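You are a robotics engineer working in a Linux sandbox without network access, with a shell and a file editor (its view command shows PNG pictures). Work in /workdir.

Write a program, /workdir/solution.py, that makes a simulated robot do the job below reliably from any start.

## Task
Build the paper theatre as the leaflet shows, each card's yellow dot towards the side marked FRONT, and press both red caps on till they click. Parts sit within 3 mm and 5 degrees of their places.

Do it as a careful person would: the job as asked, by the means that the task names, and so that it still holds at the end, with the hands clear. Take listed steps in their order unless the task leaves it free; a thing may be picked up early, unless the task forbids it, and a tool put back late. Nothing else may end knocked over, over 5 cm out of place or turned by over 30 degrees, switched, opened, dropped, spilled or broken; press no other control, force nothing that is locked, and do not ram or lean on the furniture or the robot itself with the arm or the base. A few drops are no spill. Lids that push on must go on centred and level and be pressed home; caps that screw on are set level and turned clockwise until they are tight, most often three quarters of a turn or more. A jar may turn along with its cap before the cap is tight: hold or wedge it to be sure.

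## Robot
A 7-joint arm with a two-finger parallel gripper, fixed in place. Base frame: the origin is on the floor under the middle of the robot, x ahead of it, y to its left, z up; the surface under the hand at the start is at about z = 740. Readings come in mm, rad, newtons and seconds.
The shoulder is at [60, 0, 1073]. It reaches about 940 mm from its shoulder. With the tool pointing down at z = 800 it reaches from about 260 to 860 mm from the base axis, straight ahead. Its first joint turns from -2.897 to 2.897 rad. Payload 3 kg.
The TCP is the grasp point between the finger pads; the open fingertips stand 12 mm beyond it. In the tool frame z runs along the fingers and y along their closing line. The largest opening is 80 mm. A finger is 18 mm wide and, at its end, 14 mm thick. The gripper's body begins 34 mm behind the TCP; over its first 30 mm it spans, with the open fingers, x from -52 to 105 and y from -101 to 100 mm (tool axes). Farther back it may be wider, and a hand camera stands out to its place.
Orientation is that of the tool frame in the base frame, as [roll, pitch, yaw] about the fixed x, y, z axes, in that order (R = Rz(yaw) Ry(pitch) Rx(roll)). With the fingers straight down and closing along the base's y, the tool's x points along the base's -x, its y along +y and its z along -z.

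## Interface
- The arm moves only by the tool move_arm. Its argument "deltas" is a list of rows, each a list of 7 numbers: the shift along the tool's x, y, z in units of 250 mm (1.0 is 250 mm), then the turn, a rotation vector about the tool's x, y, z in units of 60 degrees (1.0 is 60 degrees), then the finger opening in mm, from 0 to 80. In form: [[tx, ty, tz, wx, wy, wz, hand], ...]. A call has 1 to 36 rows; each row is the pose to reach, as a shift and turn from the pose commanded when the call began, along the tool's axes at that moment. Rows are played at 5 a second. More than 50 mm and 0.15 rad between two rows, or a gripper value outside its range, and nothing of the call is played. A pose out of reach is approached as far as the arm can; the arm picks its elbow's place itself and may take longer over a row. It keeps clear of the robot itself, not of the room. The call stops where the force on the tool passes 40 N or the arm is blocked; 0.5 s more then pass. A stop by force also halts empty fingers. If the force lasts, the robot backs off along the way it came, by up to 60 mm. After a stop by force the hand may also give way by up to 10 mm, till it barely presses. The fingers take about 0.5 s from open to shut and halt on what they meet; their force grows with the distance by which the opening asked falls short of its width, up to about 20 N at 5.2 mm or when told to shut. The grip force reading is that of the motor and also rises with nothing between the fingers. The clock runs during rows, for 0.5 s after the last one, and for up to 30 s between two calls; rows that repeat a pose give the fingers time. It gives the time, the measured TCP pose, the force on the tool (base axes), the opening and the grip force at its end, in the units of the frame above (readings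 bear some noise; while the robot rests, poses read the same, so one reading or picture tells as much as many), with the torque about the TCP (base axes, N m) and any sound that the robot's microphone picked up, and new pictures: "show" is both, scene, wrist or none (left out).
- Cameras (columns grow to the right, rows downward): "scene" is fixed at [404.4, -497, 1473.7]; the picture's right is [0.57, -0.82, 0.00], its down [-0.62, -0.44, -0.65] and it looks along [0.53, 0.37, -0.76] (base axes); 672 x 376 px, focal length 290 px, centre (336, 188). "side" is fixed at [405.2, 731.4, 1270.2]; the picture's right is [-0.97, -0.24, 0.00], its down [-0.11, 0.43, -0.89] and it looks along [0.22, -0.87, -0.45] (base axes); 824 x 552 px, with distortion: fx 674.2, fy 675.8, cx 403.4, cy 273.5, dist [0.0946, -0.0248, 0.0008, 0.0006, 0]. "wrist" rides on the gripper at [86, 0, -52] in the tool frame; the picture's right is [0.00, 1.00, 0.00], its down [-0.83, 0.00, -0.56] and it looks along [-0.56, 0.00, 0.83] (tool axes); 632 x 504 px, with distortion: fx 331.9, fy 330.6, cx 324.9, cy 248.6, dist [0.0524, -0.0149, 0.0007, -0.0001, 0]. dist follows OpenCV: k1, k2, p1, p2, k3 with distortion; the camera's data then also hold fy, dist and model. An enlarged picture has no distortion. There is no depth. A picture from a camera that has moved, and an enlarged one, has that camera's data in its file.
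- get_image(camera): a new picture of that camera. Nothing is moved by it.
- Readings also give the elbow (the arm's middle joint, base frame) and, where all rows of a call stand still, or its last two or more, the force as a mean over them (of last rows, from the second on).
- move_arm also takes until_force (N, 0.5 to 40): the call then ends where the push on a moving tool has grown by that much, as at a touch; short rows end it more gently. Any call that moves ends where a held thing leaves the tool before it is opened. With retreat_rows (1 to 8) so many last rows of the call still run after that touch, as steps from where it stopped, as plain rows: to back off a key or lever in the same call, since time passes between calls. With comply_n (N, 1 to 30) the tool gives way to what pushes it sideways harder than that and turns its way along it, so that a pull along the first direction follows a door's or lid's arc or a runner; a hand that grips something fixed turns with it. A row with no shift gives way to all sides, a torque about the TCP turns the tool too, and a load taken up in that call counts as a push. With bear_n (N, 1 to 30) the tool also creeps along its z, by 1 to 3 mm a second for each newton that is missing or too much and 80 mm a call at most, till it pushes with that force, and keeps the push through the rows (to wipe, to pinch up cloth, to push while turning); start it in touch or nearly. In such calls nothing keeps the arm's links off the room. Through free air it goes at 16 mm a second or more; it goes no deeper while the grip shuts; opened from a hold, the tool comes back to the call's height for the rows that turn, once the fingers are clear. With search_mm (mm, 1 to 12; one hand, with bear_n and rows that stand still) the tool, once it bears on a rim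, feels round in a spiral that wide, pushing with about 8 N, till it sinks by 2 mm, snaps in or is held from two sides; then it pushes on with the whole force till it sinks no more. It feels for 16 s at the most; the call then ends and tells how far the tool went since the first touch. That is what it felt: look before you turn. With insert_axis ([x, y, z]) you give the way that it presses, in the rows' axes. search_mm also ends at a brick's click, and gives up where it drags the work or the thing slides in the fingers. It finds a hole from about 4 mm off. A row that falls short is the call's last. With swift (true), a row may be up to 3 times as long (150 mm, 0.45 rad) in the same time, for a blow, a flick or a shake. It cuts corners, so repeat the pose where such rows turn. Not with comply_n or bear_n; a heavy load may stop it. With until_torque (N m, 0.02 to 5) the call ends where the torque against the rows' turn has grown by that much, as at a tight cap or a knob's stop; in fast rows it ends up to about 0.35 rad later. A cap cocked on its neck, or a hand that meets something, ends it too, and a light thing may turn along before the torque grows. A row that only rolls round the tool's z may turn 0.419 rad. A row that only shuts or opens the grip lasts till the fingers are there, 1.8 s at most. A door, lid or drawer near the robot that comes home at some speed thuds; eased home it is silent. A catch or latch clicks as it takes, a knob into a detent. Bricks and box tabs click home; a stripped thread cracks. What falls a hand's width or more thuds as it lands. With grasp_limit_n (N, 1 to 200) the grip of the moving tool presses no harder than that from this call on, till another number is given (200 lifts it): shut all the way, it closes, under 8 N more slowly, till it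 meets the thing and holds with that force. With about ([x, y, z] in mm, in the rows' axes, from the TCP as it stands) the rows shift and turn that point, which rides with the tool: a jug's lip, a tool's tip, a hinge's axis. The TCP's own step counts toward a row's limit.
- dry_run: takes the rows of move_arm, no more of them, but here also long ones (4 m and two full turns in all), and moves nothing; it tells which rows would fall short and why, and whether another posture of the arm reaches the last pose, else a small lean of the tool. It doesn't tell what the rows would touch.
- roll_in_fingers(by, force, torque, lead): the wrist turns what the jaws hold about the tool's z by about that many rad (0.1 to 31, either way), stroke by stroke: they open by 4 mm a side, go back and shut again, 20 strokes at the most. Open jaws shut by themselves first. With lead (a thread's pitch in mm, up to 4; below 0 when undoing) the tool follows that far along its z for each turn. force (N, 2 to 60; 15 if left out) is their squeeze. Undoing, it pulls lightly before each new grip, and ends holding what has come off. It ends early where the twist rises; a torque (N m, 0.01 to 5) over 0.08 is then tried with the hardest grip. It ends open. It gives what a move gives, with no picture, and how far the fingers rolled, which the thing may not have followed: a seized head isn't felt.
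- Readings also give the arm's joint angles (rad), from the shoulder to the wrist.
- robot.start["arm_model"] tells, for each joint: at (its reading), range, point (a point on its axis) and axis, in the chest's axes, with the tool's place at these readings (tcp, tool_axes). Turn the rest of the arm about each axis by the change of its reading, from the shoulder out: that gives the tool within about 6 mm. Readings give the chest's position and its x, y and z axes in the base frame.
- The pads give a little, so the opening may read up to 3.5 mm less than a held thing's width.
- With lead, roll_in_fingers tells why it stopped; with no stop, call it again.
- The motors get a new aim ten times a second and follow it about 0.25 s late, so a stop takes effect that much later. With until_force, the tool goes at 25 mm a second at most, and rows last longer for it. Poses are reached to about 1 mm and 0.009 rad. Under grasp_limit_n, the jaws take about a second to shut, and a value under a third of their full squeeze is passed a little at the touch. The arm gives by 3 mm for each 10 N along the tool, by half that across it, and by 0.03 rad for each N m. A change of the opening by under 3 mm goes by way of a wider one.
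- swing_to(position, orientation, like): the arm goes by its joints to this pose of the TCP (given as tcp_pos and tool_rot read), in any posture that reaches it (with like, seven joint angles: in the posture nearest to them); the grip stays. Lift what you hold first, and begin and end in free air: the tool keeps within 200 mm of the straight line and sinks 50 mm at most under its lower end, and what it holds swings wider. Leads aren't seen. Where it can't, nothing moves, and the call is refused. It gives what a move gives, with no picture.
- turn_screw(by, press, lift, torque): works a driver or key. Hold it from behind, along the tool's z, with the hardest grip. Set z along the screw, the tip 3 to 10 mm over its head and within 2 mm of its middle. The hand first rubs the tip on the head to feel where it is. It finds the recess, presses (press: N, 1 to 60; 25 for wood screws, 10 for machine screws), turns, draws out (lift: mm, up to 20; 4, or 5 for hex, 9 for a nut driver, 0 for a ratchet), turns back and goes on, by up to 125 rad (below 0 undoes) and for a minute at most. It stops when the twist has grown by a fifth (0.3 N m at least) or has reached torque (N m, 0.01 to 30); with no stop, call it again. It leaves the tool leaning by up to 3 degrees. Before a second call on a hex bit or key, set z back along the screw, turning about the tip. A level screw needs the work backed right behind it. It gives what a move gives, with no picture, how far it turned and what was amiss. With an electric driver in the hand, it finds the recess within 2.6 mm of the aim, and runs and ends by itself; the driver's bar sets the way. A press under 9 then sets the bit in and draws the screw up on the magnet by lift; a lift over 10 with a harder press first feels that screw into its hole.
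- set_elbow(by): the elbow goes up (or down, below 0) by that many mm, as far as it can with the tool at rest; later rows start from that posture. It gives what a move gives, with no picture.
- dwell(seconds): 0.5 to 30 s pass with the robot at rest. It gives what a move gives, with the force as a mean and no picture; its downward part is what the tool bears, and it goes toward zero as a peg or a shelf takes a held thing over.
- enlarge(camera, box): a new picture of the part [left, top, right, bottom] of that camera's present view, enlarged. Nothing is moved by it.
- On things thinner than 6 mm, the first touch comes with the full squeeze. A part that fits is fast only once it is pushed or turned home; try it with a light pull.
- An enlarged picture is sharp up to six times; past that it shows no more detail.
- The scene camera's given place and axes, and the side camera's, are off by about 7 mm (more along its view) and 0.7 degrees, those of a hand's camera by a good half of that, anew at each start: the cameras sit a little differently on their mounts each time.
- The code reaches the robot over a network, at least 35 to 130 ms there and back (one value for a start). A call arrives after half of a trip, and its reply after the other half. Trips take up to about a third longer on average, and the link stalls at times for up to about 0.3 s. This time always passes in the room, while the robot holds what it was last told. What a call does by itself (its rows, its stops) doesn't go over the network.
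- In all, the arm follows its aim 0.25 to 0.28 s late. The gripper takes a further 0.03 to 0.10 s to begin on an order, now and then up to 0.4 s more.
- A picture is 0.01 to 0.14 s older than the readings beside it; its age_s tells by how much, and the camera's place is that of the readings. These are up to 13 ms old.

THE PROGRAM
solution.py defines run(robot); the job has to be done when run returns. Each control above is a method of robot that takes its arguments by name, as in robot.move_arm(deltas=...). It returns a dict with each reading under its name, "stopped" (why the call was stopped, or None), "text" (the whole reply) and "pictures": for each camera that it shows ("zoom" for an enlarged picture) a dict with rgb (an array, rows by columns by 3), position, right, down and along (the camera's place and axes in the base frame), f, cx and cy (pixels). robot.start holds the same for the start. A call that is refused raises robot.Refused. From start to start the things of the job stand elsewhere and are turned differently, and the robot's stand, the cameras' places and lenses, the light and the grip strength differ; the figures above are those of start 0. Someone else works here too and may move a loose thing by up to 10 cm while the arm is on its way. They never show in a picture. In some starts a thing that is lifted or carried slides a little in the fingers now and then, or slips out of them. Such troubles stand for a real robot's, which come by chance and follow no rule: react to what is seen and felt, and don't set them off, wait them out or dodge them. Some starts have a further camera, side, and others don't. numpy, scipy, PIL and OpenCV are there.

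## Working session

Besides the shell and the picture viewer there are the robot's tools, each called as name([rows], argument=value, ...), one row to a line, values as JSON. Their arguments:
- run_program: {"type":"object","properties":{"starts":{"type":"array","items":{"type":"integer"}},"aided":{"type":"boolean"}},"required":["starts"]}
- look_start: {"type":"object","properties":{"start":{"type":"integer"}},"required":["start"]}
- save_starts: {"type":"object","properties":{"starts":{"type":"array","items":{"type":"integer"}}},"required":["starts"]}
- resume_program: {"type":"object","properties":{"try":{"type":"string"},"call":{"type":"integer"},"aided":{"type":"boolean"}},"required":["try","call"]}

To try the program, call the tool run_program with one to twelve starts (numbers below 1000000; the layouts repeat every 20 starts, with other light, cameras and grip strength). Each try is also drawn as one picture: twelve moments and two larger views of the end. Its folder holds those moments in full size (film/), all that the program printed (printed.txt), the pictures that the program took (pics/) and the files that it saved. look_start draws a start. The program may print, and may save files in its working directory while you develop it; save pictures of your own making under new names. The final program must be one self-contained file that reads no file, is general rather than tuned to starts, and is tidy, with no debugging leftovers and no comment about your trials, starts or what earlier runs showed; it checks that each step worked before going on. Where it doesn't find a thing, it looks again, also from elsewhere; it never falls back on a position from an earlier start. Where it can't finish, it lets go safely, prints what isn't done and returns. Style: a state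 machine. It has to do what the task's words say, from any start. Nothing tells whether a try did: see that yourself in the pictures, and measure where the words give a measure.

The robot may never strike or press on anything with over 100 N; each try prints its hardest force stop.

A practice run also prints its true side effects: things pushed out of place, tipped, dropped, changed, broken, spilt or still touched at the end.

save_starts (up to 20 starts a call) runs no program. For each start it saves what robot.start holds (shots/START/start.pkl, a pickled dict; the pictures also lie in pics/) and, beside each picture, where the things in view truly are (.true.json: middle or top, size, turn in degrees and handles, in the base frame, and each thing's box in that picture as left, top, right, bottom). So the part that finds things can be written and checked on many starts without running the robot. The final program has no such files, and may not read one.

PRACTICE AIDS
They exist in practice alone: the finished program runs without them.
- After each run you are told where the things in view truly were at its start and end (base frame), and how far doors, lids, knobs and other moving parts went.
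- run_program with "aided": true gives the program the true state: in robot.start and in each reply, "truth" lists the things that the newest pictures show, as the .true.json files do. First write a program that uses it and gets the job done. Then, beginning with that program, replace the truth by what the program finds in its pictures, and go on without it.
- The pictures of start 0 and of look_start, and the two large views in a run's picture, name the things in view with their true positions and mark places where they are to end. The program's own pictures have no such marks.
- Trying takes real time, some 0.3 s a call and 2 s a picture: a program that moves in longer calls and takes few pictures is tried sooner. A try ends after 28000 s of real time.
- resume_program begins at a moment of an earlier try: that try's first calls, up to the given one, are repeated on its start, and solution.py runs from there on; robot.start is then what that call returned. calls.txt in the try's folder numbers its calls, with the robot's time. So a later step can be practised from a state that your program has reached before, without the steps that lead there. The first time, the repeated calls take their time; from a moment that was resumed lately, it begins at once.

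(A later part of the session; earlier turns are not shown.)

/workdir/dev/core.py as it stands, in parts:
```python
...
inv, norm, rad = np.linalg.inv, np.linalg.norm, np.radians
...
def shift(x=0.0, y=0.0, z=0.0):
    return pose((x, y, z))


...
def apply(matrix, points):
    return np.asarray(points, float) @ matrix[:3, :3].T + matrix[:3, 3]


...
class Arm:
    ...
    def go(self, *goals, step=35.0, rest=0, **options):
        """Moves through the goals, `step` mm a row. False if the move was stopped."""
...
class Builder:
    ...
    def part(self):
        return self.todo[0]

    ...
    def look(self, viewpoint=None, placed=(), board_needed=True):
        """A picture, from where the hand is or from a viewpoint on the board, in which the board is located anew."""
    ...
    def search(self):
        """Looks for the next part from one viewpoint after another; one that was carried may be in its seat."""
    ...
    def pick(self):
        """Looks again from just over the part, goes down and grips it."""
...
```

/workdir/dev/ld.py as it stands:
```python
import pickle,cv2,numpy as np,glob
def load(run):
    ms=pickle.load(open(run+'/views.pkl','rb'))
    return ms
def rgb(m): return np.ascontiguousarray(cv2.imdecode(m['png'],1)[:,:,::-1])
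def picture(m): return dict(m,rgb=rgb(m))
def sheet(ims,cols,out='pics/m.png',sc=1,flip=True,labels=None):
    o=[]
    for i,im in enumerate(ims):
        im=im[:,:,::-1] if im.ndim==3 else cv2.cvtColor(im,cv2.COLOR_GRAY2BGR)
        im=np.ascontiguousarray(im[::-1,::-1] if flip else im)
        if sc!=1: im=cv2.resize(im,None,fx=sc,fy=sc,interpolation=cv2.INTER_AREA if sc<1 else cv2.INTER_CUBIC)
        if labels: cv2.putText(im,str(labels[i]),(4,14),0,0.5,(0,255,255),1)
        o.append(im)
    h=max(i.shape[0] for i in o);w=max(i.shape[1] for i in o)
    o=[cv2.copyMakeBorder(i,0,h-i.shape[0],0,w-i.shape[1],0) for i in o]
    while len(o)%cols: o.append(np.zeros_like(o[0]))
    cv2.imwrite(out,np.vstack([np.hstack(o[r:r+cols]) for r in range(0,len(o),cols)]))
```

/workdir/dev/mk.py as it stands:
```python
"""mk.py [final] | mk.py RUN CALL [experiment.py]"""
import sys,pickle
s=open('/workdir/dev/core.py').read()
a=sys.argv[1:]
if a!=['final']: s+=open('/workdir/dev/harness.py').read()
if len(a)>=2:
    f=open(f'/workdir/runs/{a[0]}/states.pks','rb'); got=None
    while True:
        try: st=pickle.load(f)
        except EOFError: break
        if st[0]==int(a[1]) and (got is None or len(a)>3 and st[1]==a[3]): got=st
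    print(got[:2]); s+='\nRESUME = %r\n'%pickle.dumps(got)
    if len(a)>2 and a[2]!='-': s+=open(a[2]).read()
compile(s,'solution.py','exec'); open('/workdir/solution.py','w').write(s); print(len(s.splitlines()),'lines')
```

```bash
cd /workdir && for s in 122 124; do echo ---- $s; grep -n -B20 -A14 "RETRY" runs/033_start$s/log.txt | cut -c1-200; done
```

```text
---- 122
123-    go [  9.7 165.  102.4] err  gap 1.9 22.9 F [-0.6, 0.1, 0.1] j7 1.44 
124-   call 60
125-== carry mountain card t 137.2 cpu 4
126-    go [ 10.1 165.4 120.6] err [ 0.5  0.6 -0.5 -0.  -0.  -0.1] gap 1.9 22.3 F [-0.6, 0.7, 0.2] j7 1.45 
127-    go [  9.7 164.2 223.2] err [-0.7  0.3 -0.9 -0.1 -0.1 -0.2] gap 1.9 23.6 F [-1.3, -0.1, 0.2] j7 1.51 
128-    go [ 19.4  -0.7 264.7] err [-0.7 -0.   1.9  0.   0.2  0.2] gap 1.9 23.2 F [1.3, 0.6, 0.0] j7 1.25 
129-   call 63
130-== align mountain card t 142.9 cpu 4
131-    go [ 19.4   0.2 247.2] err [ 0.2 -0.1 -0.6 -0.1  0.2  0.2] gap 1.9 23.5 F [0.0, -0.4, 0.5] j7 1.25 
132-   #16 board [-0.   0.7 -0.4 -0.  -0.   0.1] support 0.72
133-      case [-0.   0.   0.1] support 0.67
134-      rim offset 0.0 strength 0.80
135-      rim score 5.24
136-      measure [-0.   0.2 -0.5 -0.2 -0.   0. ] 
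137-   call 65
138-== insert mountain card t 145.1 cpu 4
139-    go [ 19.6  -0.1 233.5] err [ 0.3  0.1  0.6  0.  -0.1 -0.1] gap 1.9 22.5 F [-0.3, -0.2, -0.2] j7 1.24 
140-    go [ 19.2   0.1 208. ] err [ 0.5 -0.3  0.1  0.  -0.1 -0.1] gap 1.9 23.0 F [0.7, -0.5, 0.1] j7 1.22 
141-    go [ 19.8   0.3 123.6] err [  0.8   0.3 -12.5   0.   -0.1  -0.2] gap 1.8 22.6 F [0.5, 0.1, -0.6] j7 1.18 stopped in row 31: the force on the tool changed by as much 
142-    go [ 19.5   0.1 242.1] err [-0.1 -0.2 -0.  -0.   0.1  0.1] gap 1.8 23.1 F [-0.2, 0.7, -0.5] j7 1.25 
143:  !! RETRY mountain card it stopped 8 mm short of its seat
144-   call 69
145-== align mountain card t 166.0 cpu 4
146-    go [ 19.2  -1.2 246.7] err [-0.8 -0.3  0.4  0.  -0.1 -0.1] gap 1.8 23.0 F [0.4, -0.1, -0.2] j7 1.25 
147-   #17 board [ 0.2 -0.2  0.  -0.   0.   0.1] support 0.70
148-      case [0.  0.  0.1] support 0.67
149-      rim offset 0.0 strength 0.81
150-      rim score 4.67
151-      measure [ 0.   0.1 -6.9  0.   0.  -0. ] 
152-    go [ 19.5   0.  253.9] err [ 0.4  0.   0.1  0.1 -0.   0. ] gap 1.8 22.9 F [0.2, 0.2, -1.1] j7 1.26 
153-   #18 board [ 0.2  0.2 -0.1 -0.   0.   0. ] support 0.70
154-      case [0.  0.  0.1] support 0.67
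155-      rim offset 0.0 strength 0.78
156-      rim score 5.07
157-      measure [ 0.  -0.1  0.  -0.   0.   0. ] 
--
404-   call 181
405-== search roof t 429.5 cpu 7
406-    go [  60.4 -199.9  220.2] err [-0.4  0.1 -0.2 -0.   0.  -0.3] gap 79.8 0.2 F [-0.9, -0.6, 0.2] j7 -0.48 
407-   #43 board [ 0.4  0.1  0.1  0.  -0.  -0.1] support 0.85
408-      case [-0.1  0.   0.1] support 0.76
409-      shape support 0.75
410-      confirm [ 102.2 -200.6    0.3    0.1   -0.1    0.1] 
411-      find [ 102.2 -200.6    0.3    0.1   -0.1    0.1] 
412-  plan 1 (array([ 102.2, -200.6,    0.3,    0.1,   -0.1,    0.1]), 0, -4, 0)
413-   call 183
414-== pick roof t 433.0 cpu 8
415-    go [ 102.1 -201.    67.1] err [-0.2 -0.4 -1.1  0.1  0.1 -0.1] gap 69.6 0.1 F [0.4, 0.1, 0.2] j7 -0.47 
416-   #44 board [ 0.5 -0.2  0.   0.  -0.   0. ] support 0.95
417-      case [ 0. -0.  0.] support 0.00
418-      shape support 0.89
419-      confirm [ 101.8 -200.6    0.3    0.1   -0.2    0.2] 
420-    go [ 102.  -200.2   28.9] err [-0.5  0.4  0.1  0.1  0.2 -0.1] gap 69.6 0.2 F [-0.3, -0.1, 1.1] j7 -0.47 
421-    go [ 102.6 -199.8   20.6] err [-1.1  0.8  0.4  0.1  0.2 -0.1] gap 69.6 0.3 F [0.6, 0.2, 0.3] j7 -0.47 
422-    go [ 102.4 -200.3   20.7] err  gap 0.1 15.9 F [0.5, -0.5, -0.5] j7 -0.47 
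423-    go [ 102.1 -200.5   50.2] err [-0.1 -0.1  0.6 -0.4 -0.  -0. ] gap 61.9 0.1 F [0.5, 0.1, -0.6] j7 -0.49 
424:  !! RETRY roof the fingers did not close on it
425-   call 190
426-== search roof t 446.6 cpu 8
427-    go [  58.7 -201.5  220.9] err [ 1.3 -1.5 -0.9 -0.3 -0.2  0.3] gap 79.9 0.0 F [-0.6, 0.1, -0.3] j7 -0.47 
428-   #45 board [-0.8  0.   0.1 -0.  -0.   0.1] support 0.86
429-      case [-0.1  0.1  0.1] support 0.76
430-      shape support 0.75
431-      confirm [  91.6 -278.6   -0.3    0.1   -0.    -0.4] 
432-      find [  91.6 -278.6   -0.3    0.1   -0.    -0.4] 
433-  plan 1 (array([  91.6, -278.6,   -0.3,    0.1,   -0. ,   -0.4]), 0, -12, 0)
434-   call 192
435-== pick roof t 449.5 cpu 9
436-    go [  89.4 -279.3   66.2] err [ 1.2 -0.7 -0.1  0.  -0.1 -0.2] gap 70.0 0.1 F [-0.7, -0.1, 0.2] j7 -0.65 
437-   #46 board [-0.1  0.  -0.   0.   0.   0. ] support 0.97
438-      case [ 0. -0. -0.] support 0.00
---- 124
31-    go [  10.5 -326.4  102.6] err  gap 1.6 39.5 F [-0.2, 0.3, -0.5] j7 -2.46 
32-   call 20
33-== carry night sky card t 39.5 cpu 3
34-    go [  10.5 -327.1  119.7] err [-0.1 -0.4  0.7 -0.1  0.   0. ] gap 1.6 39.2 F [-0.3, 0.6, 0.0] j7 -2.45 
35-    go [  10.  -326.3  221.5] err [-1.4 -0.1  0.8  0.   0.1 -0. ] gap 1.6 38.6 F [1.2, 0.7, -0.3] j7 -2.43 
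36-    go [ 46.2 -27.9 269.1] err [ 2.2 -0.7 -1.5  0.1  0.1 -0. ] gap 1.2 38.6 F [0.6, -0.1, 0.0] j7 -1.95 
37-   call 23
38-== align night sky card t 46.0 cpu 3
39-    go [ 44.5 -27.4 247.3] err [ 1.6  1.   0.3  0.1  0.1 -0. ] gap 1.2 39.1 F [-1.0, -0.2, -0.4] j7 -1.96 
40-   #7 board [ 0.1 -1.6 -0.1 -0.  -0.  -0. ] support 0.72
41-      case [ 0.  0. -0.] support 0.63
42-      rim offset -0.25 strength 0.88
43-      rim score 2.84
44-      measure [-0.3 -5.3 -3.1 -2.7 -0.   0. ] 
45-   call 25
46-== insert night sky card t 48.1 cpu 3
47-    go [ 44.8 -25.2 236.1] err [-0.1  1.   0.5  0.1 -0.2 -0. ] gap 1.2 39.2 F [0.0, -0.5, -0.1] j7 -2.00 
48-    go [ 45.5 -24.9 210.9] err [-0.5  0.3 -0.3  0.1 -0.3 -0. ] gap 1.5 39.6 F [0.3, 0.8, 0.2] j7 -2.02 
49-    go [ 45.4 -25.2 123.7] err [ -0.6   0.4 -10.1  -0.   -0.6  -0.2] gap 1.5 39.2 F [0.3, -0.4, 0.9] j7 -2.08 stopped in row 32: the force on the tool changed by as much 
50-    go [ 46.2 -24.5 244.8] err [-0.7 -0.7 -0.5  0.1  0.2 -0. ] gap 1.5 39.1 F [-0.1, -0.2, 1.1] j7 -1.98 
51:  !! RETRY night sky card it stopped 5 mm short of its seat
52-   call 29
53-== align night sky card t 69.0 cpu 3
54-    go [ 45.4 -25.6 248.6] err [ 0.3  0.3  0.9  0.  -0.4 -0.2] gap 1.5 38.7 F [0.3, 0.5, 0.1] j7 -1.98 
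55-   #8 board [-0.   0.2 -0.1  0.   0.   0.1] support 0.71
56-      case [0. 0. 0.] support 0.64
57-      rim offset -0.25 strength 0.94
58-      rim score 2.72
59-      measure [-0.2 -1.7 -4.2 -1.2 -0.   0. ] 
60-    go [ 46.1 -25.7 252.7] err [-0.2 -0.1  0.5 -0.1  0.  -0. ] gap 1.5 39.5 F [-0.1, 0.0, 0.1] j7 -1.99 
61-   #9 board [0.1 0.2 0.  0.1 0.  0. ] support 0.71
62-      case [ 0. -0.  0.] support 0.63
63-      rim offset 0.0 strength 0.92
64-      rim score 2.43
65-      measure [ 0.   0.3 -0.7 -0.2  0.   0. ] 
```

run_program(starts=[130,131,132,133,134,135,136,137,138,139])

```text
start 130: the program ran to its end; ended at 505 s after 237 calls; force stops 0; side effects: none; picture: runs/034_start130/film.png
truly, at the start (base frame, mm): window card middle [636.0, 270.0, 801.0], turned -90.0 degrees; fence card middle [553.0, 135.0, 801.0], turned -90.0 degrees; fir tree card middle [553.0, -195.0, 801.0], turned -90.0 degrees; cottage card middle [638.0, -195.0, 801.0], turned -90.0 degrees; snow hill card middle [553.0, 270.0, 801.0], turned -90.0 degrees; mountain card middle [638.0, 135.0, 801.0], turned -90.0 degrees; cloud card middle [553.0, -330.0, 801.0], turned -90.0 degrees; night sky card middle [638.0, -330.0, 801.0], turned -90.0 degrees; theatre roof middle [730.0, -230.0, 761.0], turned -90.0 degrees; pin cap middle [718.0, 205.0, 759.0], turned 90.0 degrees; pin cap middle [723.0, 154.0, 759.0], turned 96.0 degrees; theatre case middle [628.0, -30.0, 817.0], turned -90.0 degrees; paper theatre board middle [658.0, -30.0, 751.0], turned -90.0 degrees
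truly, at the end (base frame, mm): window card middle [582.0, -30.0, 815.0], turned -90.0 degrees; fence card middle [595.0, -30.0, 815.0], turned -90.0 degrees; fir tree card middle [608.0, -30.0, 815.0], turned -90.0 degrees; cottage card middle [621.0, -31.0, 815.0], turned -90.0 degrees; snow hill card middle [634.0, -30.0, 815.0], turned -90.0 degrees; mountain card middle [647.0, -30.0, 815.0], turned -90.0 degrees; cloud card middle [660.0, -31.0, 815.0], turned -90.0 degrees; night sky card middle [672.0, -30.0, 815.0], turned -90.0 degrees; theatre roof middle [627.0, -31.0, 881.0], turned -90.0 degrees; pin cap middle [627.0, 30.0, 886.0], turned 90.0 degrees; pin cap middle [627.0, -91.0, 886.0], turned 67.0 degrees; theatre case middle [627.0, -30.0, 817.0], turned -90.0 degrees; paper theatre board middle [658.0, -30.0, 751.0], turned -90.0 degrees; paper theatre leaflet middle [919.0, -54.0, 873.0], turned -93.0 degrees
the theatre is built

start 131: the program ran to its end; ended at 507 s after 241 calls; force stops 0; side effects: none; picture: runs/034_start131/film.png
truly, at the start (base frame, mm): window card middle [636.0, 220.0, 801.0], turned -90.0 degrees; fence card middle [553.0, 85.0, 801.0], turned -90.0 degrees; fir tree card middle [553.0, -245.0, 801.0], turned -90.0 degrees; cottage card middle [638.0, -245.0, 801.0], turned -90.0 degrees; snow hill card middle [553.0, 220.0, 801.0], turned -90.0 degrees; mountain card middle [638.0, 85.0, 801.0], turned -90.0 degrees; cloud card middle [553.0, -380.0, 801.0], turned -90.0 degrees; night sky card middle [638.0, -380.0, 801.0], turned -90.0 degrees; theatre roof middle [730.0, -280.0, 761.0], turned -90.0 degrees; pin cap middle [712.0, 166.0, 759.0], turned -119.0 degrees;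 pin cap middle [718.0, 90.0, 759.0], turned 90.0 degrees; theatre case middle [628.0, -80.0, 817.0], turned -90.0 degrees
truly, at the end (base frame, mm): window card middle [583.0, -80.0, 815.0], turned -90.0 degrees; fence card middle [596.0, -80.0, 815.0], turned -90.0 degrees; fir tree card middle [609.0, -80.0, 815.0], turned -90.0 degrees; cottage card middle [621.0, -79.0, 815.0], turned -90.0 degrees; snow hill card middle [635.0, -80.0, 815.0], turned -90.0 degrees; mountain card middle [648.0, -79.0, 815.0], turned -90.0 degrees; cloud card middle [660.0, -79.0, 815.0], turned -90.0 degrees; night sky card middle [674.0, -80.0, 815.0], turned -90.0 degrees; theatre roof middle [629.0, -79.0, 881.0], turned -90.0 degrees; pin cap middle [629.0, -141.0, 886.0], turned -59.0 degrees; pin cap middle [628.0, -19.0, 886.0], turned 89.0 degrees; theatre case middle [628.0, -80.0, 817.0], turned -90.0 degrees; paper theatre board middle [658.0, -80.0, 751.0], turned -90.0 degrees; paper theatre leaflet middle [920.0, -137.0, 873.0], turned -90.0 degrees
window card: it stopped 103 mm short of its seat
the theatre is built

start 132: the program ran to its end; ended at 541 s after 253 calls; force stops 0; side effects: none; picture: runs/034_start132/film.png
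truly, at the start (base frame, mm): window card middle [294.0, 676.0, 801.0], turned -45.0 degrees; fence card middle [331.0, 522.0, 801.0], turned -45.0 degrees; fir tree card middle [564.0, 288.0, 801.0], turned -45.0 degrees; cottage card middle [624.0, 349.0, 801.0], turned -45.0 degrees; snow hill card middle [235.0, 617.0, 801.0], turned -45.0 degrees; mountain card middle [391.0, 582.0, 801.0], turned -45.0 degrees; cloud card middle [660.0, 193.0, 801.0], turned -45.0 degrees; night sky card middle [720.0, 253.0, 801.0], turned -45.0 degrees; theatre roof middle [714.0, 389.0, 761.0], turned -45.0 degrees; pin cap middle [413.0, 675.0, 759.0], turned -31.0 degrees; pin cap middle [444.0, 642.0, 759.0], turned 135.0 degrees
truly, at the end (base frame, mm): window card middle [469.0, 426.0, 815.0], turned -45.0 degrees; fence card middle [479.0, 435.0, 815.0], turned -45.0 degrees; fir tree card middle [487.0, 445.0, 815.0], turned -45.0 degrees; cottage card middle [497.0, 453.0, 815.0], turned -45.0 degrees; snow hill card middle [506.0, 463.0, 815.0], turned -45.0 degrees; mountain card middle [515.0, 472.0, 815.0], turned -45.0 degrees; cloud card middle [524.0, 481.0, 815.0], turned -45.0 degrees; night sky card middle [533.0, 491.0, 815.0], turned -45.0 degrees; theatre roof middle [502.0, 458.0, 881.0], turned -45.0 degrees; pin cap middle [544.0, 415.0, 886.0], turned 30.0 degrees; pin cap middle [458.0, 501.0, 886.0], turned 134.0 degrees; theatre case middle [501.0, 458.0, 817.0], turned -45.0 degrees; paper theatre board middle [522.0, 479.0, 751.0], turned -45.0 degrees; paper theatre leaflet middle [740.0, 627.0, 873.0], turned -50.0 degrees
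roof: it has left the fingers
roof: it is not in its place
the theatre is built

start 133: the program ran to its end; ended at 505 s after 235 calls; force stops 0; side effects: none; picture: runs/034_start133/film.png
truly, at the start (base frame, mm): window card middle [636.0, 320.0, 801.0], turned -90.0 degrees; fence card middle [553.0, 185.0, 801.0], turned -90.0 degrees; fir tree card middle [553.0, -145.0, 801.0], turned -90.0 degrees; cottage card middle [638.0, -145.0, 801.0], turned -90.0 degrees; snow hill card middle [553.0, 320.0, 801.0], turned -90.0 degrees; mountain card middle [638.0, 185.0, 801.0], turned -90.0 degrees; cloud card middle [553.0, -280.0, 801.0], turned -90.0 degrees; night sky card middle [638.0, -280.0, 801.0], turned -90.0 degrees; theatre roof middle [730.0, -180.0, 761.0], turned -90.0 degrees; pin cap middle [709.0, 268.0, 759.0], turned -13.0 degrees; pin cap middle [718.0, 190.0, 759.0], turned 90.0 degrees; theatre case middle [628.0, 20.0, 817.0], turned -90.0 degrees; paper theatre board middle [658.0, 20.0, 751.0], turned -90.0 degrees
truly, at the end (base frame, mm): window card middle [582.0, 20.0, 815.0], turned -90.0 degrees; fence card middle [595.0, 20.0, 815.0], turned -90.0 degrees; fir tree card middle [609.0, 20.0, 815.0], turned -90.0 degrees; cottage card middle [621.0, 19.0, 815.0], turned -90.0 degrees; snow hill card middle [635.0, 19.0, 815.0], turned -90.0 degrees; mountain card middle [647.0, 19.0, 815.0], turned -90.0 degrees; cloud card middle [661.0, 20.0, 815.0], turned -90.0 degrees; night sky card middle [673.0, 19.0, 815.0], turned -90.0 degrees; theatre roof middle [628.0, 20.0, 881.0], turned -90.0 degrees; pin cap middle [628.0, -41.0, 886.0], turned 16.0 degrees; pin cap middle [628.0, 80.0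, 886.0], turned 89.0 degrees; theatre case middle [628.0, 20.0, 817.0], turned -90.0 degrees; paper theatre board middle [658.0, 20.0, 751.0], turned -90.0 degrees; paper theatre leaflet middle [922.0, -35.0, 873.0], turned -89.0 degrees
the theatre is built

start 134: the program ran to its end; ended at 531 s after 242 calls; force stops 0; side effects: none; picture: runs/034_start134/film.png
truly, at the start (base frame, mm): window card middle [436.0, 605.0, 801.0], turned -45.0 degrees; fence card middle [472.0, 451.0, 801.0], turned -45.0 degrees; fir tree card middle [706.0, 218.0, 801.0], turned -45.0 degrees; cottage card middle [766.0, 278.0, 801.0], turned -45.0 degrees; snow hill card middle [377.0, 547.0, 801.0], turned -45.0 degrees; mountain card middle [532.0, 511.0, 801.0], turned -45.0 degrees; cloud card middle [801.0, 122.0, 801.0], turned -45.0 degrees; night sky card middle [861.0, 182.0, 801.0], turned -45.0 degrees; theatre roof middle [856.0, 318.0, 761.0], turned -45.0 degrees; pin cap middle [556.0, 614.0, 759.0], turned 171.0 degrees; pin cap middle [585.0, 571.0, 759.0], turned 135.0 degrees
truly, at the end (base frame, mm): window card middle [609.0, 354.0, 815.0], turned -45.0 degrees; fence card middle [619.0, 362.0, 815.0], turned -45.0 degrees; fir tree card middle [628.0, 373.0, 815.0], turned -45.0 degrees; cottage card middle [637.0, 382.0, 815.0], turned -45.0 degrees; snow hill card middle [646.0, 391.0, 815.0], turned -45.0 degrees; mountain card middle [655.0, 399.0, 815.0], turned -45.0 degrees; cloud card middle [665.0, 409.0, 815.0], turned -45.0 degrees; night sky card middle [674.0, 418.0, 815.0], turned -45.0 degrees; theatre roof middle [642.0, 386.0, 881.0], turned -45.0 degrees; pin cap middle [685.0, 343.0, 886.0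], turned 172.0 degrees; pin cap middle [599.0, 429.0, 886.0], turned 135.0 degrees; theatre case middle [642.0, 386.0, 817.0], turned -45.0 degrees; paper theatre board middle [663.0, 408.0, 751.0], turned -45.0 degrees; paper theatre leaflet middle [879.0, 570.0, 873.0], turned -47.0 degrees
the theatre is built

start 135: the program ran to its end; ended at 503 s after 242 calls; force stops 0; side effects: none; picture: runs/034_start135/film.png
truly, at the start (base frame, mm): window card middle [636.0, 220.0, 801.0], turned -90.0 degrees; fence card middle [553.0, 85.0, 801.0], turned -90.0 degrees; fir tree card middle [553.0, -245.0, 801.0], turned -90.0 degrees; cottage card middle [638.0, -245.0, 801.0], turned -90.0 degrees; snow hill card middle [553.0, 220.0, 801.0], turned -90.0 degrees; mountain card middle [638.0, 85.0, 801.0], turned -90.0 degrees; cloud card middle [553.0, -380.0, 801.0], turned -90.0 degrees; night sky card middle [638.0, -380.0, 801.0], turned -90.0 degrees; theatre roof middle [730.0, -280.0, 761.0], turned -90.0 degrees; pin cap middle [732.0, 142.0, 759.0], turned -142.0 degrees; pin cap middle [718.0, 90.0, 759.0], turned 90.0 degrees; theatre case middle [628.0, -80.0, 817.0], turned -90.0 degrees; paper theatre board middle [658.0, -80.0, 751.0], turned -90.0 degrees
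truly, at the end (base frame, mm): window card middle [583.0, -80.0, 815.0], turned -90.0 degrees; fence card middle [596.0, -80.0, 815.0], turned -90.0 degrees; fir tree card middle [609.0, -79.0, 815.0], turned -90.0 degrees; cottage card middle [622.0, -80.0, 815.0], turned -90.0 degrees; snow hill card middle [635.0, -80.0, 815.0], turned -90.0 degrees; mountain card middle [648.0, -79.0, 815.0], turned -90.0 degrees; cloud card middle [661.0, -80.0, 815.0], turned -90.0 degrees; night sky card middle [674.0, -80.0, 815.0], turned -90.0 degrees; theatre roof middle [628.0, -80.0, 881.0], turned -90.0 degrees; pin cap middle [628.0, -19.0, 886.0], turned -145.0 degrees; pin cap middle [629.0, -141.0, 886.0], turned 88.0 degrees; theatre case middle [629.0, -80.0, 817.0], turned -90.0 degrees; paper theatre board middle [658.0, -80.0, 751.0], turned -90.0 degrees; paper theatre leaflet middle [913.0, -79.0, 873.0], turned -89.0 degrees
the theatre is built

start 136: the program ran to its end; ended at 534 s after 251 calls; force stops 0; side effects: none; picture: runs/034_start136/film.png
truly, at the start (base frame, mm): window card middle [636.0, 170.0, 801.0], turned -90.0 degrees; fence card middle [553.0, 35.0, 801.0], turned -90.0 degrees; fir tree card middle [553.0, -295.0, 801.0], turned -90.0 degrees; cottage card middle [638.0, -295.0, 801.0], turned -90.0 degrees; snow hill card middle [553.0, 170.0, 801.0], turned -90.0 degrees; mountain card middle [638.0, 35.0, 801.0], turned -90.0 degrees; cloud card middle [553.0, -430.0, 801.0], turned -90.0 degrees; night sky card middle [638.0, -430.0, 801.0], turned -90.0 degrees; theatre roof middle [730.0, -330.0, 761.0], turned -90.0 degrees; pin cap middle [718.0, 105.0, 759.0], turned 90.0 degrees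; pin cap middle [732.0, 65.0, 759.0], turned 100.0 degrees
truly, at the end (base frame, mm): window card middle [582.0, -130.0, 815.0], turned -90.0 degrees; fence card middle [595.0, -131.0, 815.0], turned -90.0 degrees; fir tree card middle [608.0, -131.0, 815.0], turned -90.0 degrees; cottage card middle [621.0, -130.0, 815.0], turned -90.0 degrees; snow hill card middle [634.0, -131.0, 815.0], turned -90.0 degrees; mountain card middle [647.0, -130.0, 815.0], turned -90.0 degrees; cloud card middle [660.0, -131.0, 815.0], turned -90.0 degrees; night sky card middle [673.0, -131.0, 815.0], turned -90.0 degrees; theatre roof middle [628.0, -130.0, 881.0], turned -90.0 degrees; pin cap middle [628.0, -69.0, 886.0], turned 120.0 degrees; pin cap middle [628.0, -191.0, 886.0], turned 104.0 degrees; theatre case middle [628.0, -130.0, 817.0], turned -90.0 degrees; paper theatre board middle [658.0, -130.0, 751.0], turned -90.0 degrees; paper theatre leaflet middle [907.0, -160.0, 873.0], turned -91.0 degrees
fence card: it stopped 6 mm short of its seat
the theatre is built

start 137: the program ran to its end; ended at 512 s after 242 calls; force stops 0; side effects: none; picture: runs/034_start137/film.png
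truly, at the start (base frame, mm): window card middle [294.0, 747.0, 801.0], turned -45.0 degrees; fence card middle [331.0, 593.0, 801.0], turned -45.0 degrees; fir tree card middle [564.0, 359.0, 801.0], turned -45.0 degrees; cottage card middle [624.0, 419.0, 801.0], turned -45.0 degrees; snow hill card middle [235.0, 688.0, 801.0], turned -45.0 degrees; mountain card middle [391.0, 653.0, 801.0], turned -45.0 degrees; cloud card middle [660.0, 264.0, 801.0], turned -45.0 degrees; night sky card middle [720.0, 324.0, 801.0], turned -45.0 degrees; theatre roof middle [714.0, 460.0, 761.0], turned -45.0 degrees; pin cap middle [398.0, 759.0, 759.0], turned 135.0 degrees; pin cap middle [462.0, 721.0, 759.0], turned 1.0 degrees; theatre case middle [501.0, 529.0, 817.0], turned -45.0 degrees
truly, at the end (base frame, mm): window card middle [468.0, 497.0, 815.0], turned -45.0 degrees; fence card middle [477.0, 506.0, 815.0], turned -45.0 degrees; fir tree card middle [486.0, 515.0, 815.0], turned -45.0 degrees; cottage card middle [496.0, 525.0, 815.0], turned -45.0 degrees; snow hill card middle [504.0, 533.0, 815.0], turned -45.0 degrees; mountain card middle [515.0, 543.0, 815.0], turned -45.0 degrees; cloud card middle [523.0, 552.0, 815.0], turned -45.0 degrees; night sky card middle [532.0, 561.0, 815.0], turned -45.0 degrees; theatre roof middle [501.0, 530.0, 881.0], turned -45.0 degrees; pin cap middle [457.0, 572.0, 886.0], turned 135.0 degrees; pin cap middle [543.0, 486.0, 886.0], turned 30.0 degrees; theatre case middle [500.0, 529.0, 817.0], turned -45.0 degrees; paper theatre board middle [522.0, 550.0, 751.0], turned -45.0 degrees; paper theatre leaflet middle [670.0, 770.0, 873.0], turned -50.0 degrees
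roof: the fingers met something on the way down
the theatre is built

start 138: the program ran to its end; ended at 512 s after 236 calls; force stops 0; side effects: none; picture: runs/034_start138/film.png
truly, at the start (base frame, mm): window card middle [330.0, 711.0, 801.0], turned -45.0 degrees; fence card middle [366.0, 557.0, 801.0], turned -45.0 degrees; fir tree card middle [600.0, 324.0, 801.0], turned -45.0 degrees; cottage card middle [660.0, 384.0, 801.0], turned -45.0 degrees; snow hill card middle [271.0, 653.0, 801.0], turned -45.0 degrees; mountain card middle [426.0, 617.0, 801.0], turned -45.0 degrees; cloud card middle [695.0, 228.0, 801.0], turned -45.0 degrees; night sky card middle [755.0, 288.0, 801.0], turned -45.0 degrees; theatre roof middle [750.0, 424.0, 761.0], turned -45.0 degrees; pin cap middle [420.0, 709.0, 759.0], turned 112.0 degrees; pin cap middle [458.0, 684.0, 759.0], turned 178.0 degrees; theatre case middle [536.0, 494.0, 817.0], turned -45.0 degrees
truly, at the end (base frame, mm): window card middle [504.0, 461.0, 815.0], turned -45.0 degrees; fence card middle [513.0, 470.0, 815.0], turned -45.0 degrees; fir tree card middle [523.0, 479.0, 815.0], turned -45.0 degrees; cottage card middle [532.0, 488.0, 815.0], turned -45.0 degrees; snow hill card middle [541.0, 497.0, 815.0], turned -45.0 degrees; mountain card middle [550.0, 507.0, 815.0], turned -45.0 degrees; cloud card middle [560.0, 516.0, 815.0], turned -45.0 degrees; night sky card middle [569.0, 525.0, 815.0], turned -45.0 degrees; theatre roof middle [536.0, 493.0, 881.0], turned -45.0 degrees; pin cap middle [494.0, 536.0, 886.0], turned 113.0 degrees; pin cap middle [580.0, 450.0, 886.0], turned 179.0 degrees; theatre case middle [537.0, 493.0, 817.0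], turned -45.0 degrees; paper theatre board middle [557.0, 514.0, 751.0], turned -45.0 degrees; paper theatre leaflet middle [732.0, 705.0, 873.0], turned -46.0 degrees
the theatre is built

start 139: the program ran to its end; ended at 507 s after 236 calls; force stops 0; side effects: none; picture: runs/034_start139/film.png
truly, at the start (base frame, mm): window card middle [636.0, 120.0, 801.0], turned -90.0 degrees; fence card middle [553.0, -15.0, 801.0], turned -90.0 degrees; fir tree card middle [553.0, -345.0, 801.0], turned -90.0 degrees; cottage card middle [638.0, -345.0, 801.0], turned -90.0 degrees; snow hill card middle [553.0, 120.0, 801.0], turned -90.0 degrees; mountain card middle [638.0, -15.0, 801.0], turned -90.0 degrees; cloud card middle [553.0, -480.0, 801.0], turned -90.0 degrees; night sky card middle [638.0, -480.0, 801.0], turned -90.0 degrees; theatre roof middle [730.0, -380.0, 761.0], turned -90.0 degrees; pin cap middle [718.0, 55.0, 759.0], turned 90.0 degrees; pin cap middle [718.0, -10.0, 759.0], turned 90.0 degrees; theatre case middle [628.0, -180.0, 817.0], turned -90.0 degrees
truly, at the end (base frame, mm): window card middle [582.0, -180.0, 815.0], turned -90.0 degrees; fence card middle [595.0, -180.0, 815.0], turned -90.0 degrees; fir tree card middle [608.0, -180.0, 815.0], turned -90.0 degrees; cottage card middle [621.0, -180.0, 815.0], turned -90.0 degrees; snow hill card middle [634.0, -180.0, 815.0], turned -90.0 degrees; mountain card middle [646.0, -179.0, 815.0], turned -90.0 degrees; cloud card middle [659.0, -180.0, 815.0], turned -90.0 degrees; night sky card middle [672.0, -180.0, 815.0], turned -90.0 degrees; theatre roof middle [628.0, -180.0, 881.0], turned -90.0 degrees; pin cap middle [627.0, -119.0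, 886.0], turned 90.0 degrees; pin cap middle [627.0, -241.0, 886.0], turned 90.0 degrees; theatre case middle [627.0, -180.0, 817.0], turned -90.0 degrees; paper theatre board middle [658.0, -180.0, 751.0], turned -90.0 degrees; paper theatre leaflet middle [915.0, -156.0, 873.0], turned -91.0 degrees
the theatre is built
```

```bash
cd /workdir && python dev/stats.py 034; for s in 132 137; do echo ---- $s; grep -n -B16 -A14 "RETRY" runs/034_start$s/log.txt | cut -c1-200; done; echo; grep -n -B12 -A10 "RETRY" runs/034_start131/log.txt | cut -c1-200; grep -n "== pick.*cap" -A3 runs/034_start136/log.txt | cut -c1-200;  grep -n "find\|plan" runs/034_start136/log.txt | tail -8| cut -c1-200
```

```text
034 130 H 0.3..2.3 sup 0.51 rim 0.68/3.0 shape 0.78 grip 36 feel 0 snow(-6,-3,-3°)
034 131 H 0.1..1.9 sup 0.45 rim 0.68/3.7 shape 0.79 grip 29 feel 0
034 132 H 0.3..2.3 sup 0.44 rim 0.73/2.9 shape 0.18 grip 27 feel 0 snow(-6,-3,-3°) roof(-0,-5,0°)
034 133 H 0.1..2.2 sup 0.47 rim 0.67/3.2 shape 0.78 grip 44 feel 0 cloud(3,-1,1°)
034 134 H 0.0..2.9 sup 0.40 rim 0.57/3.4 shape 0.78 grip 29 feel 1
034 135 H -0.3..2.0 sup 0.46 rim 0.73/3.3 shape 0.75 grip 30 feel 0 mount(-0,-6,-0°) cotta(4,-3,2°) fir(-2,-4,-1°) windo(4,-3,2°)
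034 136 H -0.1..2.0 sup 0.36 rim 0.80/3.5 shape 0.70 grip 25 feel 0 mount(-0,-5,-0°) cotta(10,-7,6°) fence(0,-6,1°) windo(11,-8,6°) roof(-0,-6,0°)
034 137 H 0.2..2.5 sup 0.43 rim 0.69/3.1 shape 0.62 grip 21 feel 0
034 138 H -0.1..2.0 sup 0.42 rim 0.70/3.1 shape 0.68 grip 26 feel 0
034 139 H 0.1..2.3 sup 0.40 rim 0.76/3.2 shape 0.78 grip 32 feel 0 windo(6,-4,3°)
---- 132
393-== pick roof t 403.7 cpu 8
394-    go [ 102.5 -200.1   64.2] err [-0.7  0.3  1.3  0.   0.1  0. ] gap 69.9 0.1 F [-0.4, 0.4, -0.5] j7 -0.30 
395-   #42 board [-0.   0.2 -0.   0.  -0.   0.1] support 0.91
396-      case [ 0.  0. -0.] support 0.00
397-      shape support 0.87
398-      confirm [ 101.4 -200.6    0.5   -0.    -0.2   -0. ] 
399-    go [ 100.1 -199.5   28.5] err [ 1.1  1.1 -0.1 -0.1  0.2  0. ] gap 69.9 0.0 F [-0.1, 0.5, -0.8] j7 -0.30 
400-    go [ 101.6 -201.2   20.3] err [-0.4 -0.7  0.1 -0.2 -0.3  0. ] gap 69.9 0.1 F [-1.2, 0.7, -0.4] j7 -0.30 
401-    go [ 101.6 -201.1   20.2] err  gap 47.3 37.3 F [-0.3, 0.5, -0.9] j7 -0.30 
402-   call 180
403-== carry roof t 413.7 cpu 8
404-    go [ 101.5 -201.    38.4] err [-0.1 -0.1 -0.  -0.1 -0.2  0. ] gap 47.3 36.8 F [-1.1, 0.7, -0.6] j7 -0.30 
405-    go [ 101.5 -200.9   60.4] err [-0.2 -0.3  0.  -0.2  0.1  0. ] gap 47.3 37.1 F [1.0, -0.2, -0.5] j7 -0.31 
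406-    go [  83.9 -161.3  185.8] err [ -83.6 -161.3   -0.9   -0.2   -0.5   -0.2] gap 0.1 26.7 F [-1.9, 3.4, 2.1] j7 -0.26 stopped in row 7: the held thing left the tool; the commande
407-   call 183
408-== align roof t 418.1 cpu 8
409:  !! RETRY roof it has left the fingers
410-   call 183
411-== search roof t 418.1 cpu 8
412-   call 183
413-== check roof t 418.1 cpu 8
414-    go [-48.8  -2.8 229. ] err [-1.2 -2.8  0.9 -0.  -0.   0.3] gap 79.8 0.1 F [0.4, -0.1, 0.3] j7 0.01 
415-   #43 board [-0.4 -0.6 -0.2 -0.   0.  -0. ] support 0.59
416-      case [ 0.3 -0.3 -0.1] support 0.31
417-      shape support 0.18
418-      confirm None 
419-    go [-80.1  -0.9 259.6] err [ 0.1 -0.9  0.4  0.2  0.2 -0.2] gap 79.8 0.1 F [-0.2, 0.8, 1.1] j7 0.02 
420-   #44 board [-0.1 -0.2  0.1 -0.  -0.   0. ] support 0.64
421-      case [ 0.3 -0.3 -0. ] support 0.33
422-      shape support 0.23
423-      confirm None 
424:  !! RETRY roof it is not in its place
425-   call 187
426-== search roof t 424.6 cpu 9
427-    go [  57.6 -201.   217.4] err [ 2.4 -1.   2.6  0.1  0.2 -0.2] gap 79.8 0.0 F [-0.4, -0.5, -1.2] j7 -0.32 
428-   #45 board [ 0.2  0.4 -0.2  0.  -0.   0. ] support 0.93
429-      case [-0.  -0.2 -0. ] support 0.78
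430-      shape support 0.73
431-      confirm [ 102.1 -202.3    0.5    0.1   -0.     0.1] 
432-      find [ 102.1 -202.3    0.5    0.1   -0.     0.1] 
433-  plan 1 (array([ 102.1, -202.3,    0.5,    0.1,   -0. ,    0.1]), 0, 0, 0)
434-   call 189
435-== pick roof t 428.1 cpu 9
436-    go [ 102.3 -202.1   66.3] err [-0.2  0.2 -0.8 -0.2  0.1 -0.1] gap 70.2 0.0 F [0.2, 1.0, -0.5] j7 -0.31 
437-   #46 board [ 0.1  0.3  0.   0.  -0.  -0. ] support 0.97
438-      case [0. 0. 0.] support 0.00
---- 137
385-    go [  59.9 -199.1  219.2] err [ 0.1  0.9  0.8 -0.  -0.1  0.1] gap 79.7 0.0 F [-0.2, 0.3, 0.2] j7 -0.12 
386-   #41 board [ 0.2  0.5  0.1  0.  -0.  -0. ] support 0.92
387-      case [-0.  0.  0.] support 0.76
388-      shape support 0.74
389-      confirm [ 102.2 -200.3    0.4    0.    -0.1    0.1] 
390-      find [ 102.2 -200.3    0.4    0.    -0.1    0.1] 
391-  plan 1 (array([ 102.2, -200.3,    0.4,    0. ,   -0.1,    0.1]), 0, -8, 0)
392-   call 175
393-== pick roof t 393.7 cpu 8
394-    go [ 103.2 -199.6   65.8] err [-1.5  0.7  1.  -0.2 -0.1 -0.1] gap 69.5 0.1 F [0.6, 1.0, 0.0] j7 -0.12 
395-   #42 board [ 0.3  0.4  0.1  0.  -0.  -0. ] support 0.93
396-      case [ 0.  0. -0.] support 0.00
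397-      shape support 0.93
398-      confirm [ 102.1 -200.4    0.1    0.    -0.1    0.1] 
399-    go [ 102.7 -200.1   36.9] err [-2.3  0.3 -7.4  0.   0.  -0.1] gap 69.5 0.0 F [-1.5, -0.6, 1.0] j7 -0.12 stopped in row 11: the force on the tool changed by as much 
400-    go [ 102.3 -200.    82.6] err [ 0.3  0.1 -0.7 -0.2 -0.1 -0. ] gap 69.5 0.0 F [0.2, -0.6, 0.1] j7 -0.12 
401:  !! RETRY roof the fingers met something on the way down
402-   call 179
403-== search roof t 402.0 cpu 8
404-    go [  59.3 -200.4  219.7] err [ 0.7 -0.4  0.3 -0.1 -0.1  0.2] gap 79.9 0.2 F [0.3, 1.1, -0.1] j7 -0.12 
405-   #43 board [-0.4 -0.5 -0.1  0.  -0.   0.1] support 0.92
406-      case [-0.  0. -0.] support 0.76
407-      shape support 0.72
408-      confirm [ 106.4 -268.2    0.3    0.    -0.1   -0.2] 
409-      find [ 106.4 -268.2    0.3    0.    -0.1   -0.2] 
410-  plan 1 (array([ 106.4, -268.2,    0.3,    0. ,   -0.1,   -0.2]), 0, -16, 0)
411-   call 181
412-== pick roof t 404.5 cpu 9
413-    go [ 105.3 -267.8   67.5] err [-0.5  0.4 -0.   0.2  0.  -0.1] gap 70.0 0.1 F [0.5, -1.2, 0.7] j7 -0.23 
414-   #44 board [-0.1  0.1 -0.   0.   0.  -0. ] support 0.43
415-      case [-0. -0. -0.] support 0.00

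362-== align window card t 366.0 cpu 7
363-    go [-44.9  26.6 246.4] err [-0.5  0.6  0.3 -0.1  0.2  0.1] gap 1.9 30.2 F [0.1, 1.0, -0.5] j7 1.46 
364-   #39 board [ 0.5  0.3 -0.3  0.  -0.  -0. ] support 0.74
365-      case [-0.   0.   0.1] support 0.68
366-      rim offset 0.0 strength 0.90
367-      rim score 5.56
368-      measure [ 0.  -0.6  0.4 -0.1  0.  -0. ] 
369-   call 166
370-== insert window card t 368.1 cpu 7
371-    go [-45.4  26.6 232.5] err [-0.9  0.2  0.8 -0.1  0.1  0.2] gap 1.9 29.8 F [-0.9, 0.8, 0.3] j7 1.45 
372-    go [-44.9  28.  218. ] err [  0.4   0.6 -10.6  -0.1  -0.    0.2] gap 1.9 30.0 F [0.7, 0.1, 0.9] j7 1.45 stopped in row 19: the force on the tool changed by as much 
373-    go [-45.6  27.3 241.3] err [-0.6 -0.7  0.   0.   0.1 -0.1] gap 1.9 30.5 F [0.6, 0.8, -0.8] j7 1.46 
374:  !! RETRY window card it stopped 103 mm short of its seat
375-   call 169
376-== align window card t 375.9 cpu 7
377-    go [-44.5  27.6 246.8] err [ 0.1  1.1 -0.4 -0.1  0.1 -0.5] gap 1.9 29.9 F [0.3, -0.1, -0.4] j7 1.45 
378-   #40 board [-0.   0.1 -0.  -0.  -0.   0. ] support 0.74
379-      case [-0.   0.   0.1] support 0.67
380-      rim offset 0.0 strength 0.93
381-      rim score 5.83
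382-      measure [ 0.  -0.3 -0.2  0.  -0.   0. ] 
383-   call 171
384-== insert window card t 377.4 cpu 7
486:== pick left cap t 464.8 cpu 9
487-    go [ 89.5 235.3  50.6] err [ 1.1 -0.4 -0.1 -0.1 -0.1 -0. ] gap 31.8 0.1 F [-0.6, 0.5, 0.6] j7 0.20 
488-   #52 board [ 0.5 -0.6  0.1 -0.  -0.   0. ] support 1.00
489-      case [ 0. -0.  0.] support 0.00
--
537:== pick right cap t 500.3 cpu 10
538-    go [104.  194.3  49.5] err [ 0.6 -1.1  1.  -0.1  0.3 -0.5] gap 32.6 0.0 F [0.1, 0.5, 0.6] j7 -0.11 
539-   #56 board [ 0.3 -0.2  0.  -0.  -0.   0. ] support 1.00
540-      case [ 0.  0. -0.] support 0.00
377:      find [  5.7 300.6   0.    0.    0.    0. ] 
378:  plan 1 (array([  5.7, 300.6,   0. ,   0. ,   0. ,   0. ]), -90, 0, -90)
429:      find [ 102.3 -200.3    0.2    0.     0.     0. ] 
430:  plan 1 (array([ 102.3, -200.3,    0.2,    0. ,    0. ,    0. ]), 0, 0, 0)
483:      find [ 90.7 235.4   0.    0.   -0.   -0. ]  [104.7 195.4   0.    0.   -0.   -0. ] 
484:  plan 2 (array([ 90.7, 235.4,   0. ,   0. ,  -0. ,  -0. ]), -15, 0, 15)
534:      find [104.6 195.4   0.    0.   -0.   -0. ] 
535:  plan 1 (array([104.6, 195.4,   0. ,   0. ,  -0. ,  -0. ]), 0, 0, 0)
```

```bash
cd /workdir && cat dev/vw.py; head -c 1500 runs/034_start132/calls.txt; echo; grep -n "" runs/034_start132/calls.txt | sed -n 180,195p | cut -c1-260
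```

```text
import pickle,sys; sys.path.insert(0,'/workdir/dev')
from ld import *
def views(run):
    f=open(f'/workdir/runs/{run}/views.pks','rb'); o=[]
    while True:
        try: o.append(pickle.load(f))
        except EOFError: return o
1 1.2 s move_arm
2 1.3 s get_image
3 5.6 s move_arm
4 6.4 s move_arm
5 10.0 s move_arm
6 10.8 s move_arm
7 14.6 s move_arm
8 15.4 s move_arm
9 20.6 s move_arm
10 22.0 s move_arm
11 22.8 s move_arm
12 26.6 s move_arm
13 27.4 s move_arm
14 29.0 s move_arm
15 29.9 s move_arm
16 34.6 s move_arm
17 35.4 s move_arm
18 37.4 s move_arm
19 39.4 s move_arm
20 40.8 s move_arm
21 42.4 s move_arm
22 44.2 s move_arm
23 47.2 s move_arm
24 48.6 s move_arm
25 49.4 s move_arm
26 51.1 s move_arm
27 57.0 s move_arm
28 64.1 s move_arm
29 65.5 s move_arm
30 66.9 s move_arm
31 70.5 s move_arm
32 71.3 s move_arm
33 73.8 s move_arm
34 74.6 s move_arm
35 79.0 s move_arm
36 79.9 s move_arm
37 81.9 s move_arm
38 83.9 s move_arm
39 85.3 s move_arm
40 86.9 s move_arm
41 88.7 s move_arm
42 92.0 s move_arm
43 93.4 s move_arm
44 94.2 s move_arm
45 95.9 s move_arm
46 101.7 s move_arm
47 109.0 s move_arm
48 110.3 s move_arm
49 111.8 s move_arm
50 115.4 s move_arm
51 116.2 s move_arm
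52 118.8 s move_arm
53 119.6 s move_arm
54 123.5 s move_arm
55 124.3 s move_arm
56 128.7 s move_arm
57 129.5 s move_arm
58 131.6 s move_arm
59 133.5 s move_arm
60 134.9 s move_arm
61 136.5 s move_arm
62 138.3 s move_arm
63 140.5 s move_arm
64 141.8 s move_arm
65 142.6 s move_arm
66 144.3 s move_arm
67 150.3 s move_arm
68 157.6 s move_arm
69 159.0 s move_arm
70 160.4 s move_arm
71 164.0 s move_arm
72 164.8 s move_arm
73 167.2 s move_arm
74 168.0 s move_arm
75 171.9 s move_arm
76 172.8 s move_arm
77 177.1 s move_arm
78 177.9 s move_a
180:180 413.7 s move_arm
181:181 415.3 s move_arm
182:182 416.2 s move_arm
183:183 418.1 s move_arm
184:184 421.6 s move_arm
185:185 422.4 s move_arm
186:186 423.8 s move_arm
187:187 424.6 s move_arm
188:188 427.3 s move_arm
189:189 428.1 s move_arm
190:190 431.1 s move_arm
191:191 431.9 s move_arm
192:192 434.8 s move_arm
193:193 436.6 s move_arm
194:194 437.9 s move_arm
195:195 439.5 s move_arm
```

```bash
cd /workdir && grep -n -B1 "== carry.*cap\|== search.*cap" runs/034_start136/log.txt | cut -c1-100; cat dev/ld.py; cat > dev/e_drop.py <<'EOF'

def experiment(b):
    a = b.arm
    for h in (40, 60, 80, 50, 70, 100):
        a.go(shift(z=h) @ a.aim, step=10)
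        a.opening = 60.0
        a.go(shift(z=30) @ a.aim, step=15)
        b.held = None; b.carried = False
        a.go(rest=5)
        view = b.look(b.part.viewpoints[0])
        t = [x for x in _last["truth"] if "cap" in x["name"]]
        print(h, [(apply(inv(b.board), x["centre"]).round(0).tolist(), x["tilt"]) for x in t])
        if any(x["tilt"] > 20 for x in t): return
        b.search(); b.pick()
EOF
python dev/mk.py 034_start136 $(grep -B1 "== carry left cap" runs/034_start136/log.txt | head -1 | awk '{print $2}') dev/e_drop.py
```

```text
474-   call 208
475:== search left cap t 461.4 cpu 9
--
495-   call 215
496:== carry left cap t 473.8 cpu 9
--
527-   call 229
528:== search right cap t 496.9 cpu 9
--
546-   call 236
547:== carry right cap t 509.0 cpu 10
import pickle,cv2,numpy as np,glob
def load(run):
    ms=pickle.load(open(run+'/views.pkl','rb'))
    return ms
def rgb(m): return np.ascontiguousarray(cv2.imdecode(m['png'],1)[:,:,::-1])
def picture(m): return dict(m,rgb=rgb(m))
def sheet(ims,cols,out='pics/m.png',sc=1,flip=True,labels=None):
    o=[]
    for i,im in enumerate(ims):
        im=im[:,:,::-1] if im.ndim==3 else cv2.cvtColor(im,cv2.COLOR_GRAY2BGR)
        im=np.ascontiguousarray(im[::-1,::-1] if flip else im)
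        if sc!=1: im=cv2.resize(im,None,fx=sc,fy=sc,interpolation=cv2.INTER_AREA if sc<1 else cv2.INTER_CUBIC)
        if labels: cv2.putText(im,str(labels[i]),(4,14),0,0.5,(0,255,255),1)
        o.append(im)
    h=max(i.shape[0] for i in o);w=max(i.shape[1] for i in o)
    o=[cv2.copyMakeBorder(i,0,h-i.shape[0],0,w-i.shape[1],0) for i in o]
    while len(o)%cols: o.append(np.zeros_like(o[0]))
    cv2.imwrite(out,np.vstack([np.hstack(o[r:r+cols]) for r in range(0,len(o),cols)]))
(215, 'carry')
1132 lines
```

resume_program(try="runs/034_start136", call=215, aided=true)

```text
start 136: the program ran to its end; ended at 586 s after 73 calls; force stops 0; side effects: theatre cap is still touched; picture: runs/035_start136/film.png
truly, at the start (base frame, mm): window card middle [636.0, 170.0, 801.0], turned -90.0 degrees; fence card middle [553.0, 35.0, 801.0], turned -90.0 degrees; fir tree card middle [553.0, -295.0, 801.0], turned -90.0 degrees; cottage card middle [638.0, -295.0, 801.0], turned -90.0 degrees; snow hill card middle [553.0, 170.0, 801.0], turned -90.0 degrees; mountain card middle [638.0, 35.0, 801.0], turned -90.0 degrees; cloud card middle [553.0, -430.0, 801.0], turned -90.0 degrees; night sky card middle [638.0, -430.0, 801.0], turned -90.0 degrees; theatre roof middle [730.0, -330.0, 761.0], turned -90.0 degrees; pin cap middle [718.0, 105.0, 759.0], turned 90.0 degrees; pin cap middle [732.0, 65.0, 759.0], turned 100.0 degrees
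truly, at the end (base frame, mm): window card middle [582.0, -130.0, 815.0], turned -90.0 degrees; fence card middle [595.0, -131.0, 815.0], turned -90.0 degrees; fir tree card middle [608.0, -131.0, 815.0], turned -90.0 degrees; cottage card middle [621.0, -130.0, 815.0], turned -90.0 degrees; snow hill card middle [634.0, -131.0, 815.0], turned -90.0 degrees; mountain card middle [647.0, -130.0, 815.0], turned -90.0 degrees; cloud card middle [660.0, -131.0, 815.0], turned -90.0 degrees; night sky card middle [673.0, -131.0, 815.0], turned -90.0 degrees; theatre roof middle [628.0, -130.0, 881.0], turned -90.0 degrees; pin cap middle [717.0, 104.0, 760.0], turned 90.0 degrees; pin cap middle [732.0, 65.0, 759.0], turned 100.0 degrees; yellow baby t-shirt middle [890.0, 228.0, 771.0], its own corners (two of the hem, then the upper outer ends) [[819.0, 198.0, 741.0], [882.0, 212.0, 742.0], [963.0, 177.0, 746.0], [851.0, 314.0, 741.0]], the middle of its top edge [964.0, 280.0, 749.0], 23% lying open; paper theatre board middle [658.0, -130.0, 751.0], turned -90.0 degrees; theatre case middle [628.0, -130.0, 817.0], turned -90.0 degrees; paper theatre leaflet middle [907.0, -160.0, 873.0], turned -91.0 degrees
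40 [([91.0, 236.0, 10.0], 0), ([105.0, 196.0, 10.0], 0)]
60 [([91.0, 236.0, 10.0], 0), ([105.0, 196.0, 10.0], 0)]
80 [([91.0, 236.0, 10.0], 0), ([105.0, 196.0, 10.0], 0)]
50 [([91.0, 235.0, 10.0], 0), ([105.0, 196.0, 10.0], 0)]
70 [([91.0, 236.0, 10.0], 0), ([105.0, 196.0, 10.0], 0)]
100 [([90.0, 236.0, 10.0], 0), ([105.0, 196.0, 10.0], 0)]
```

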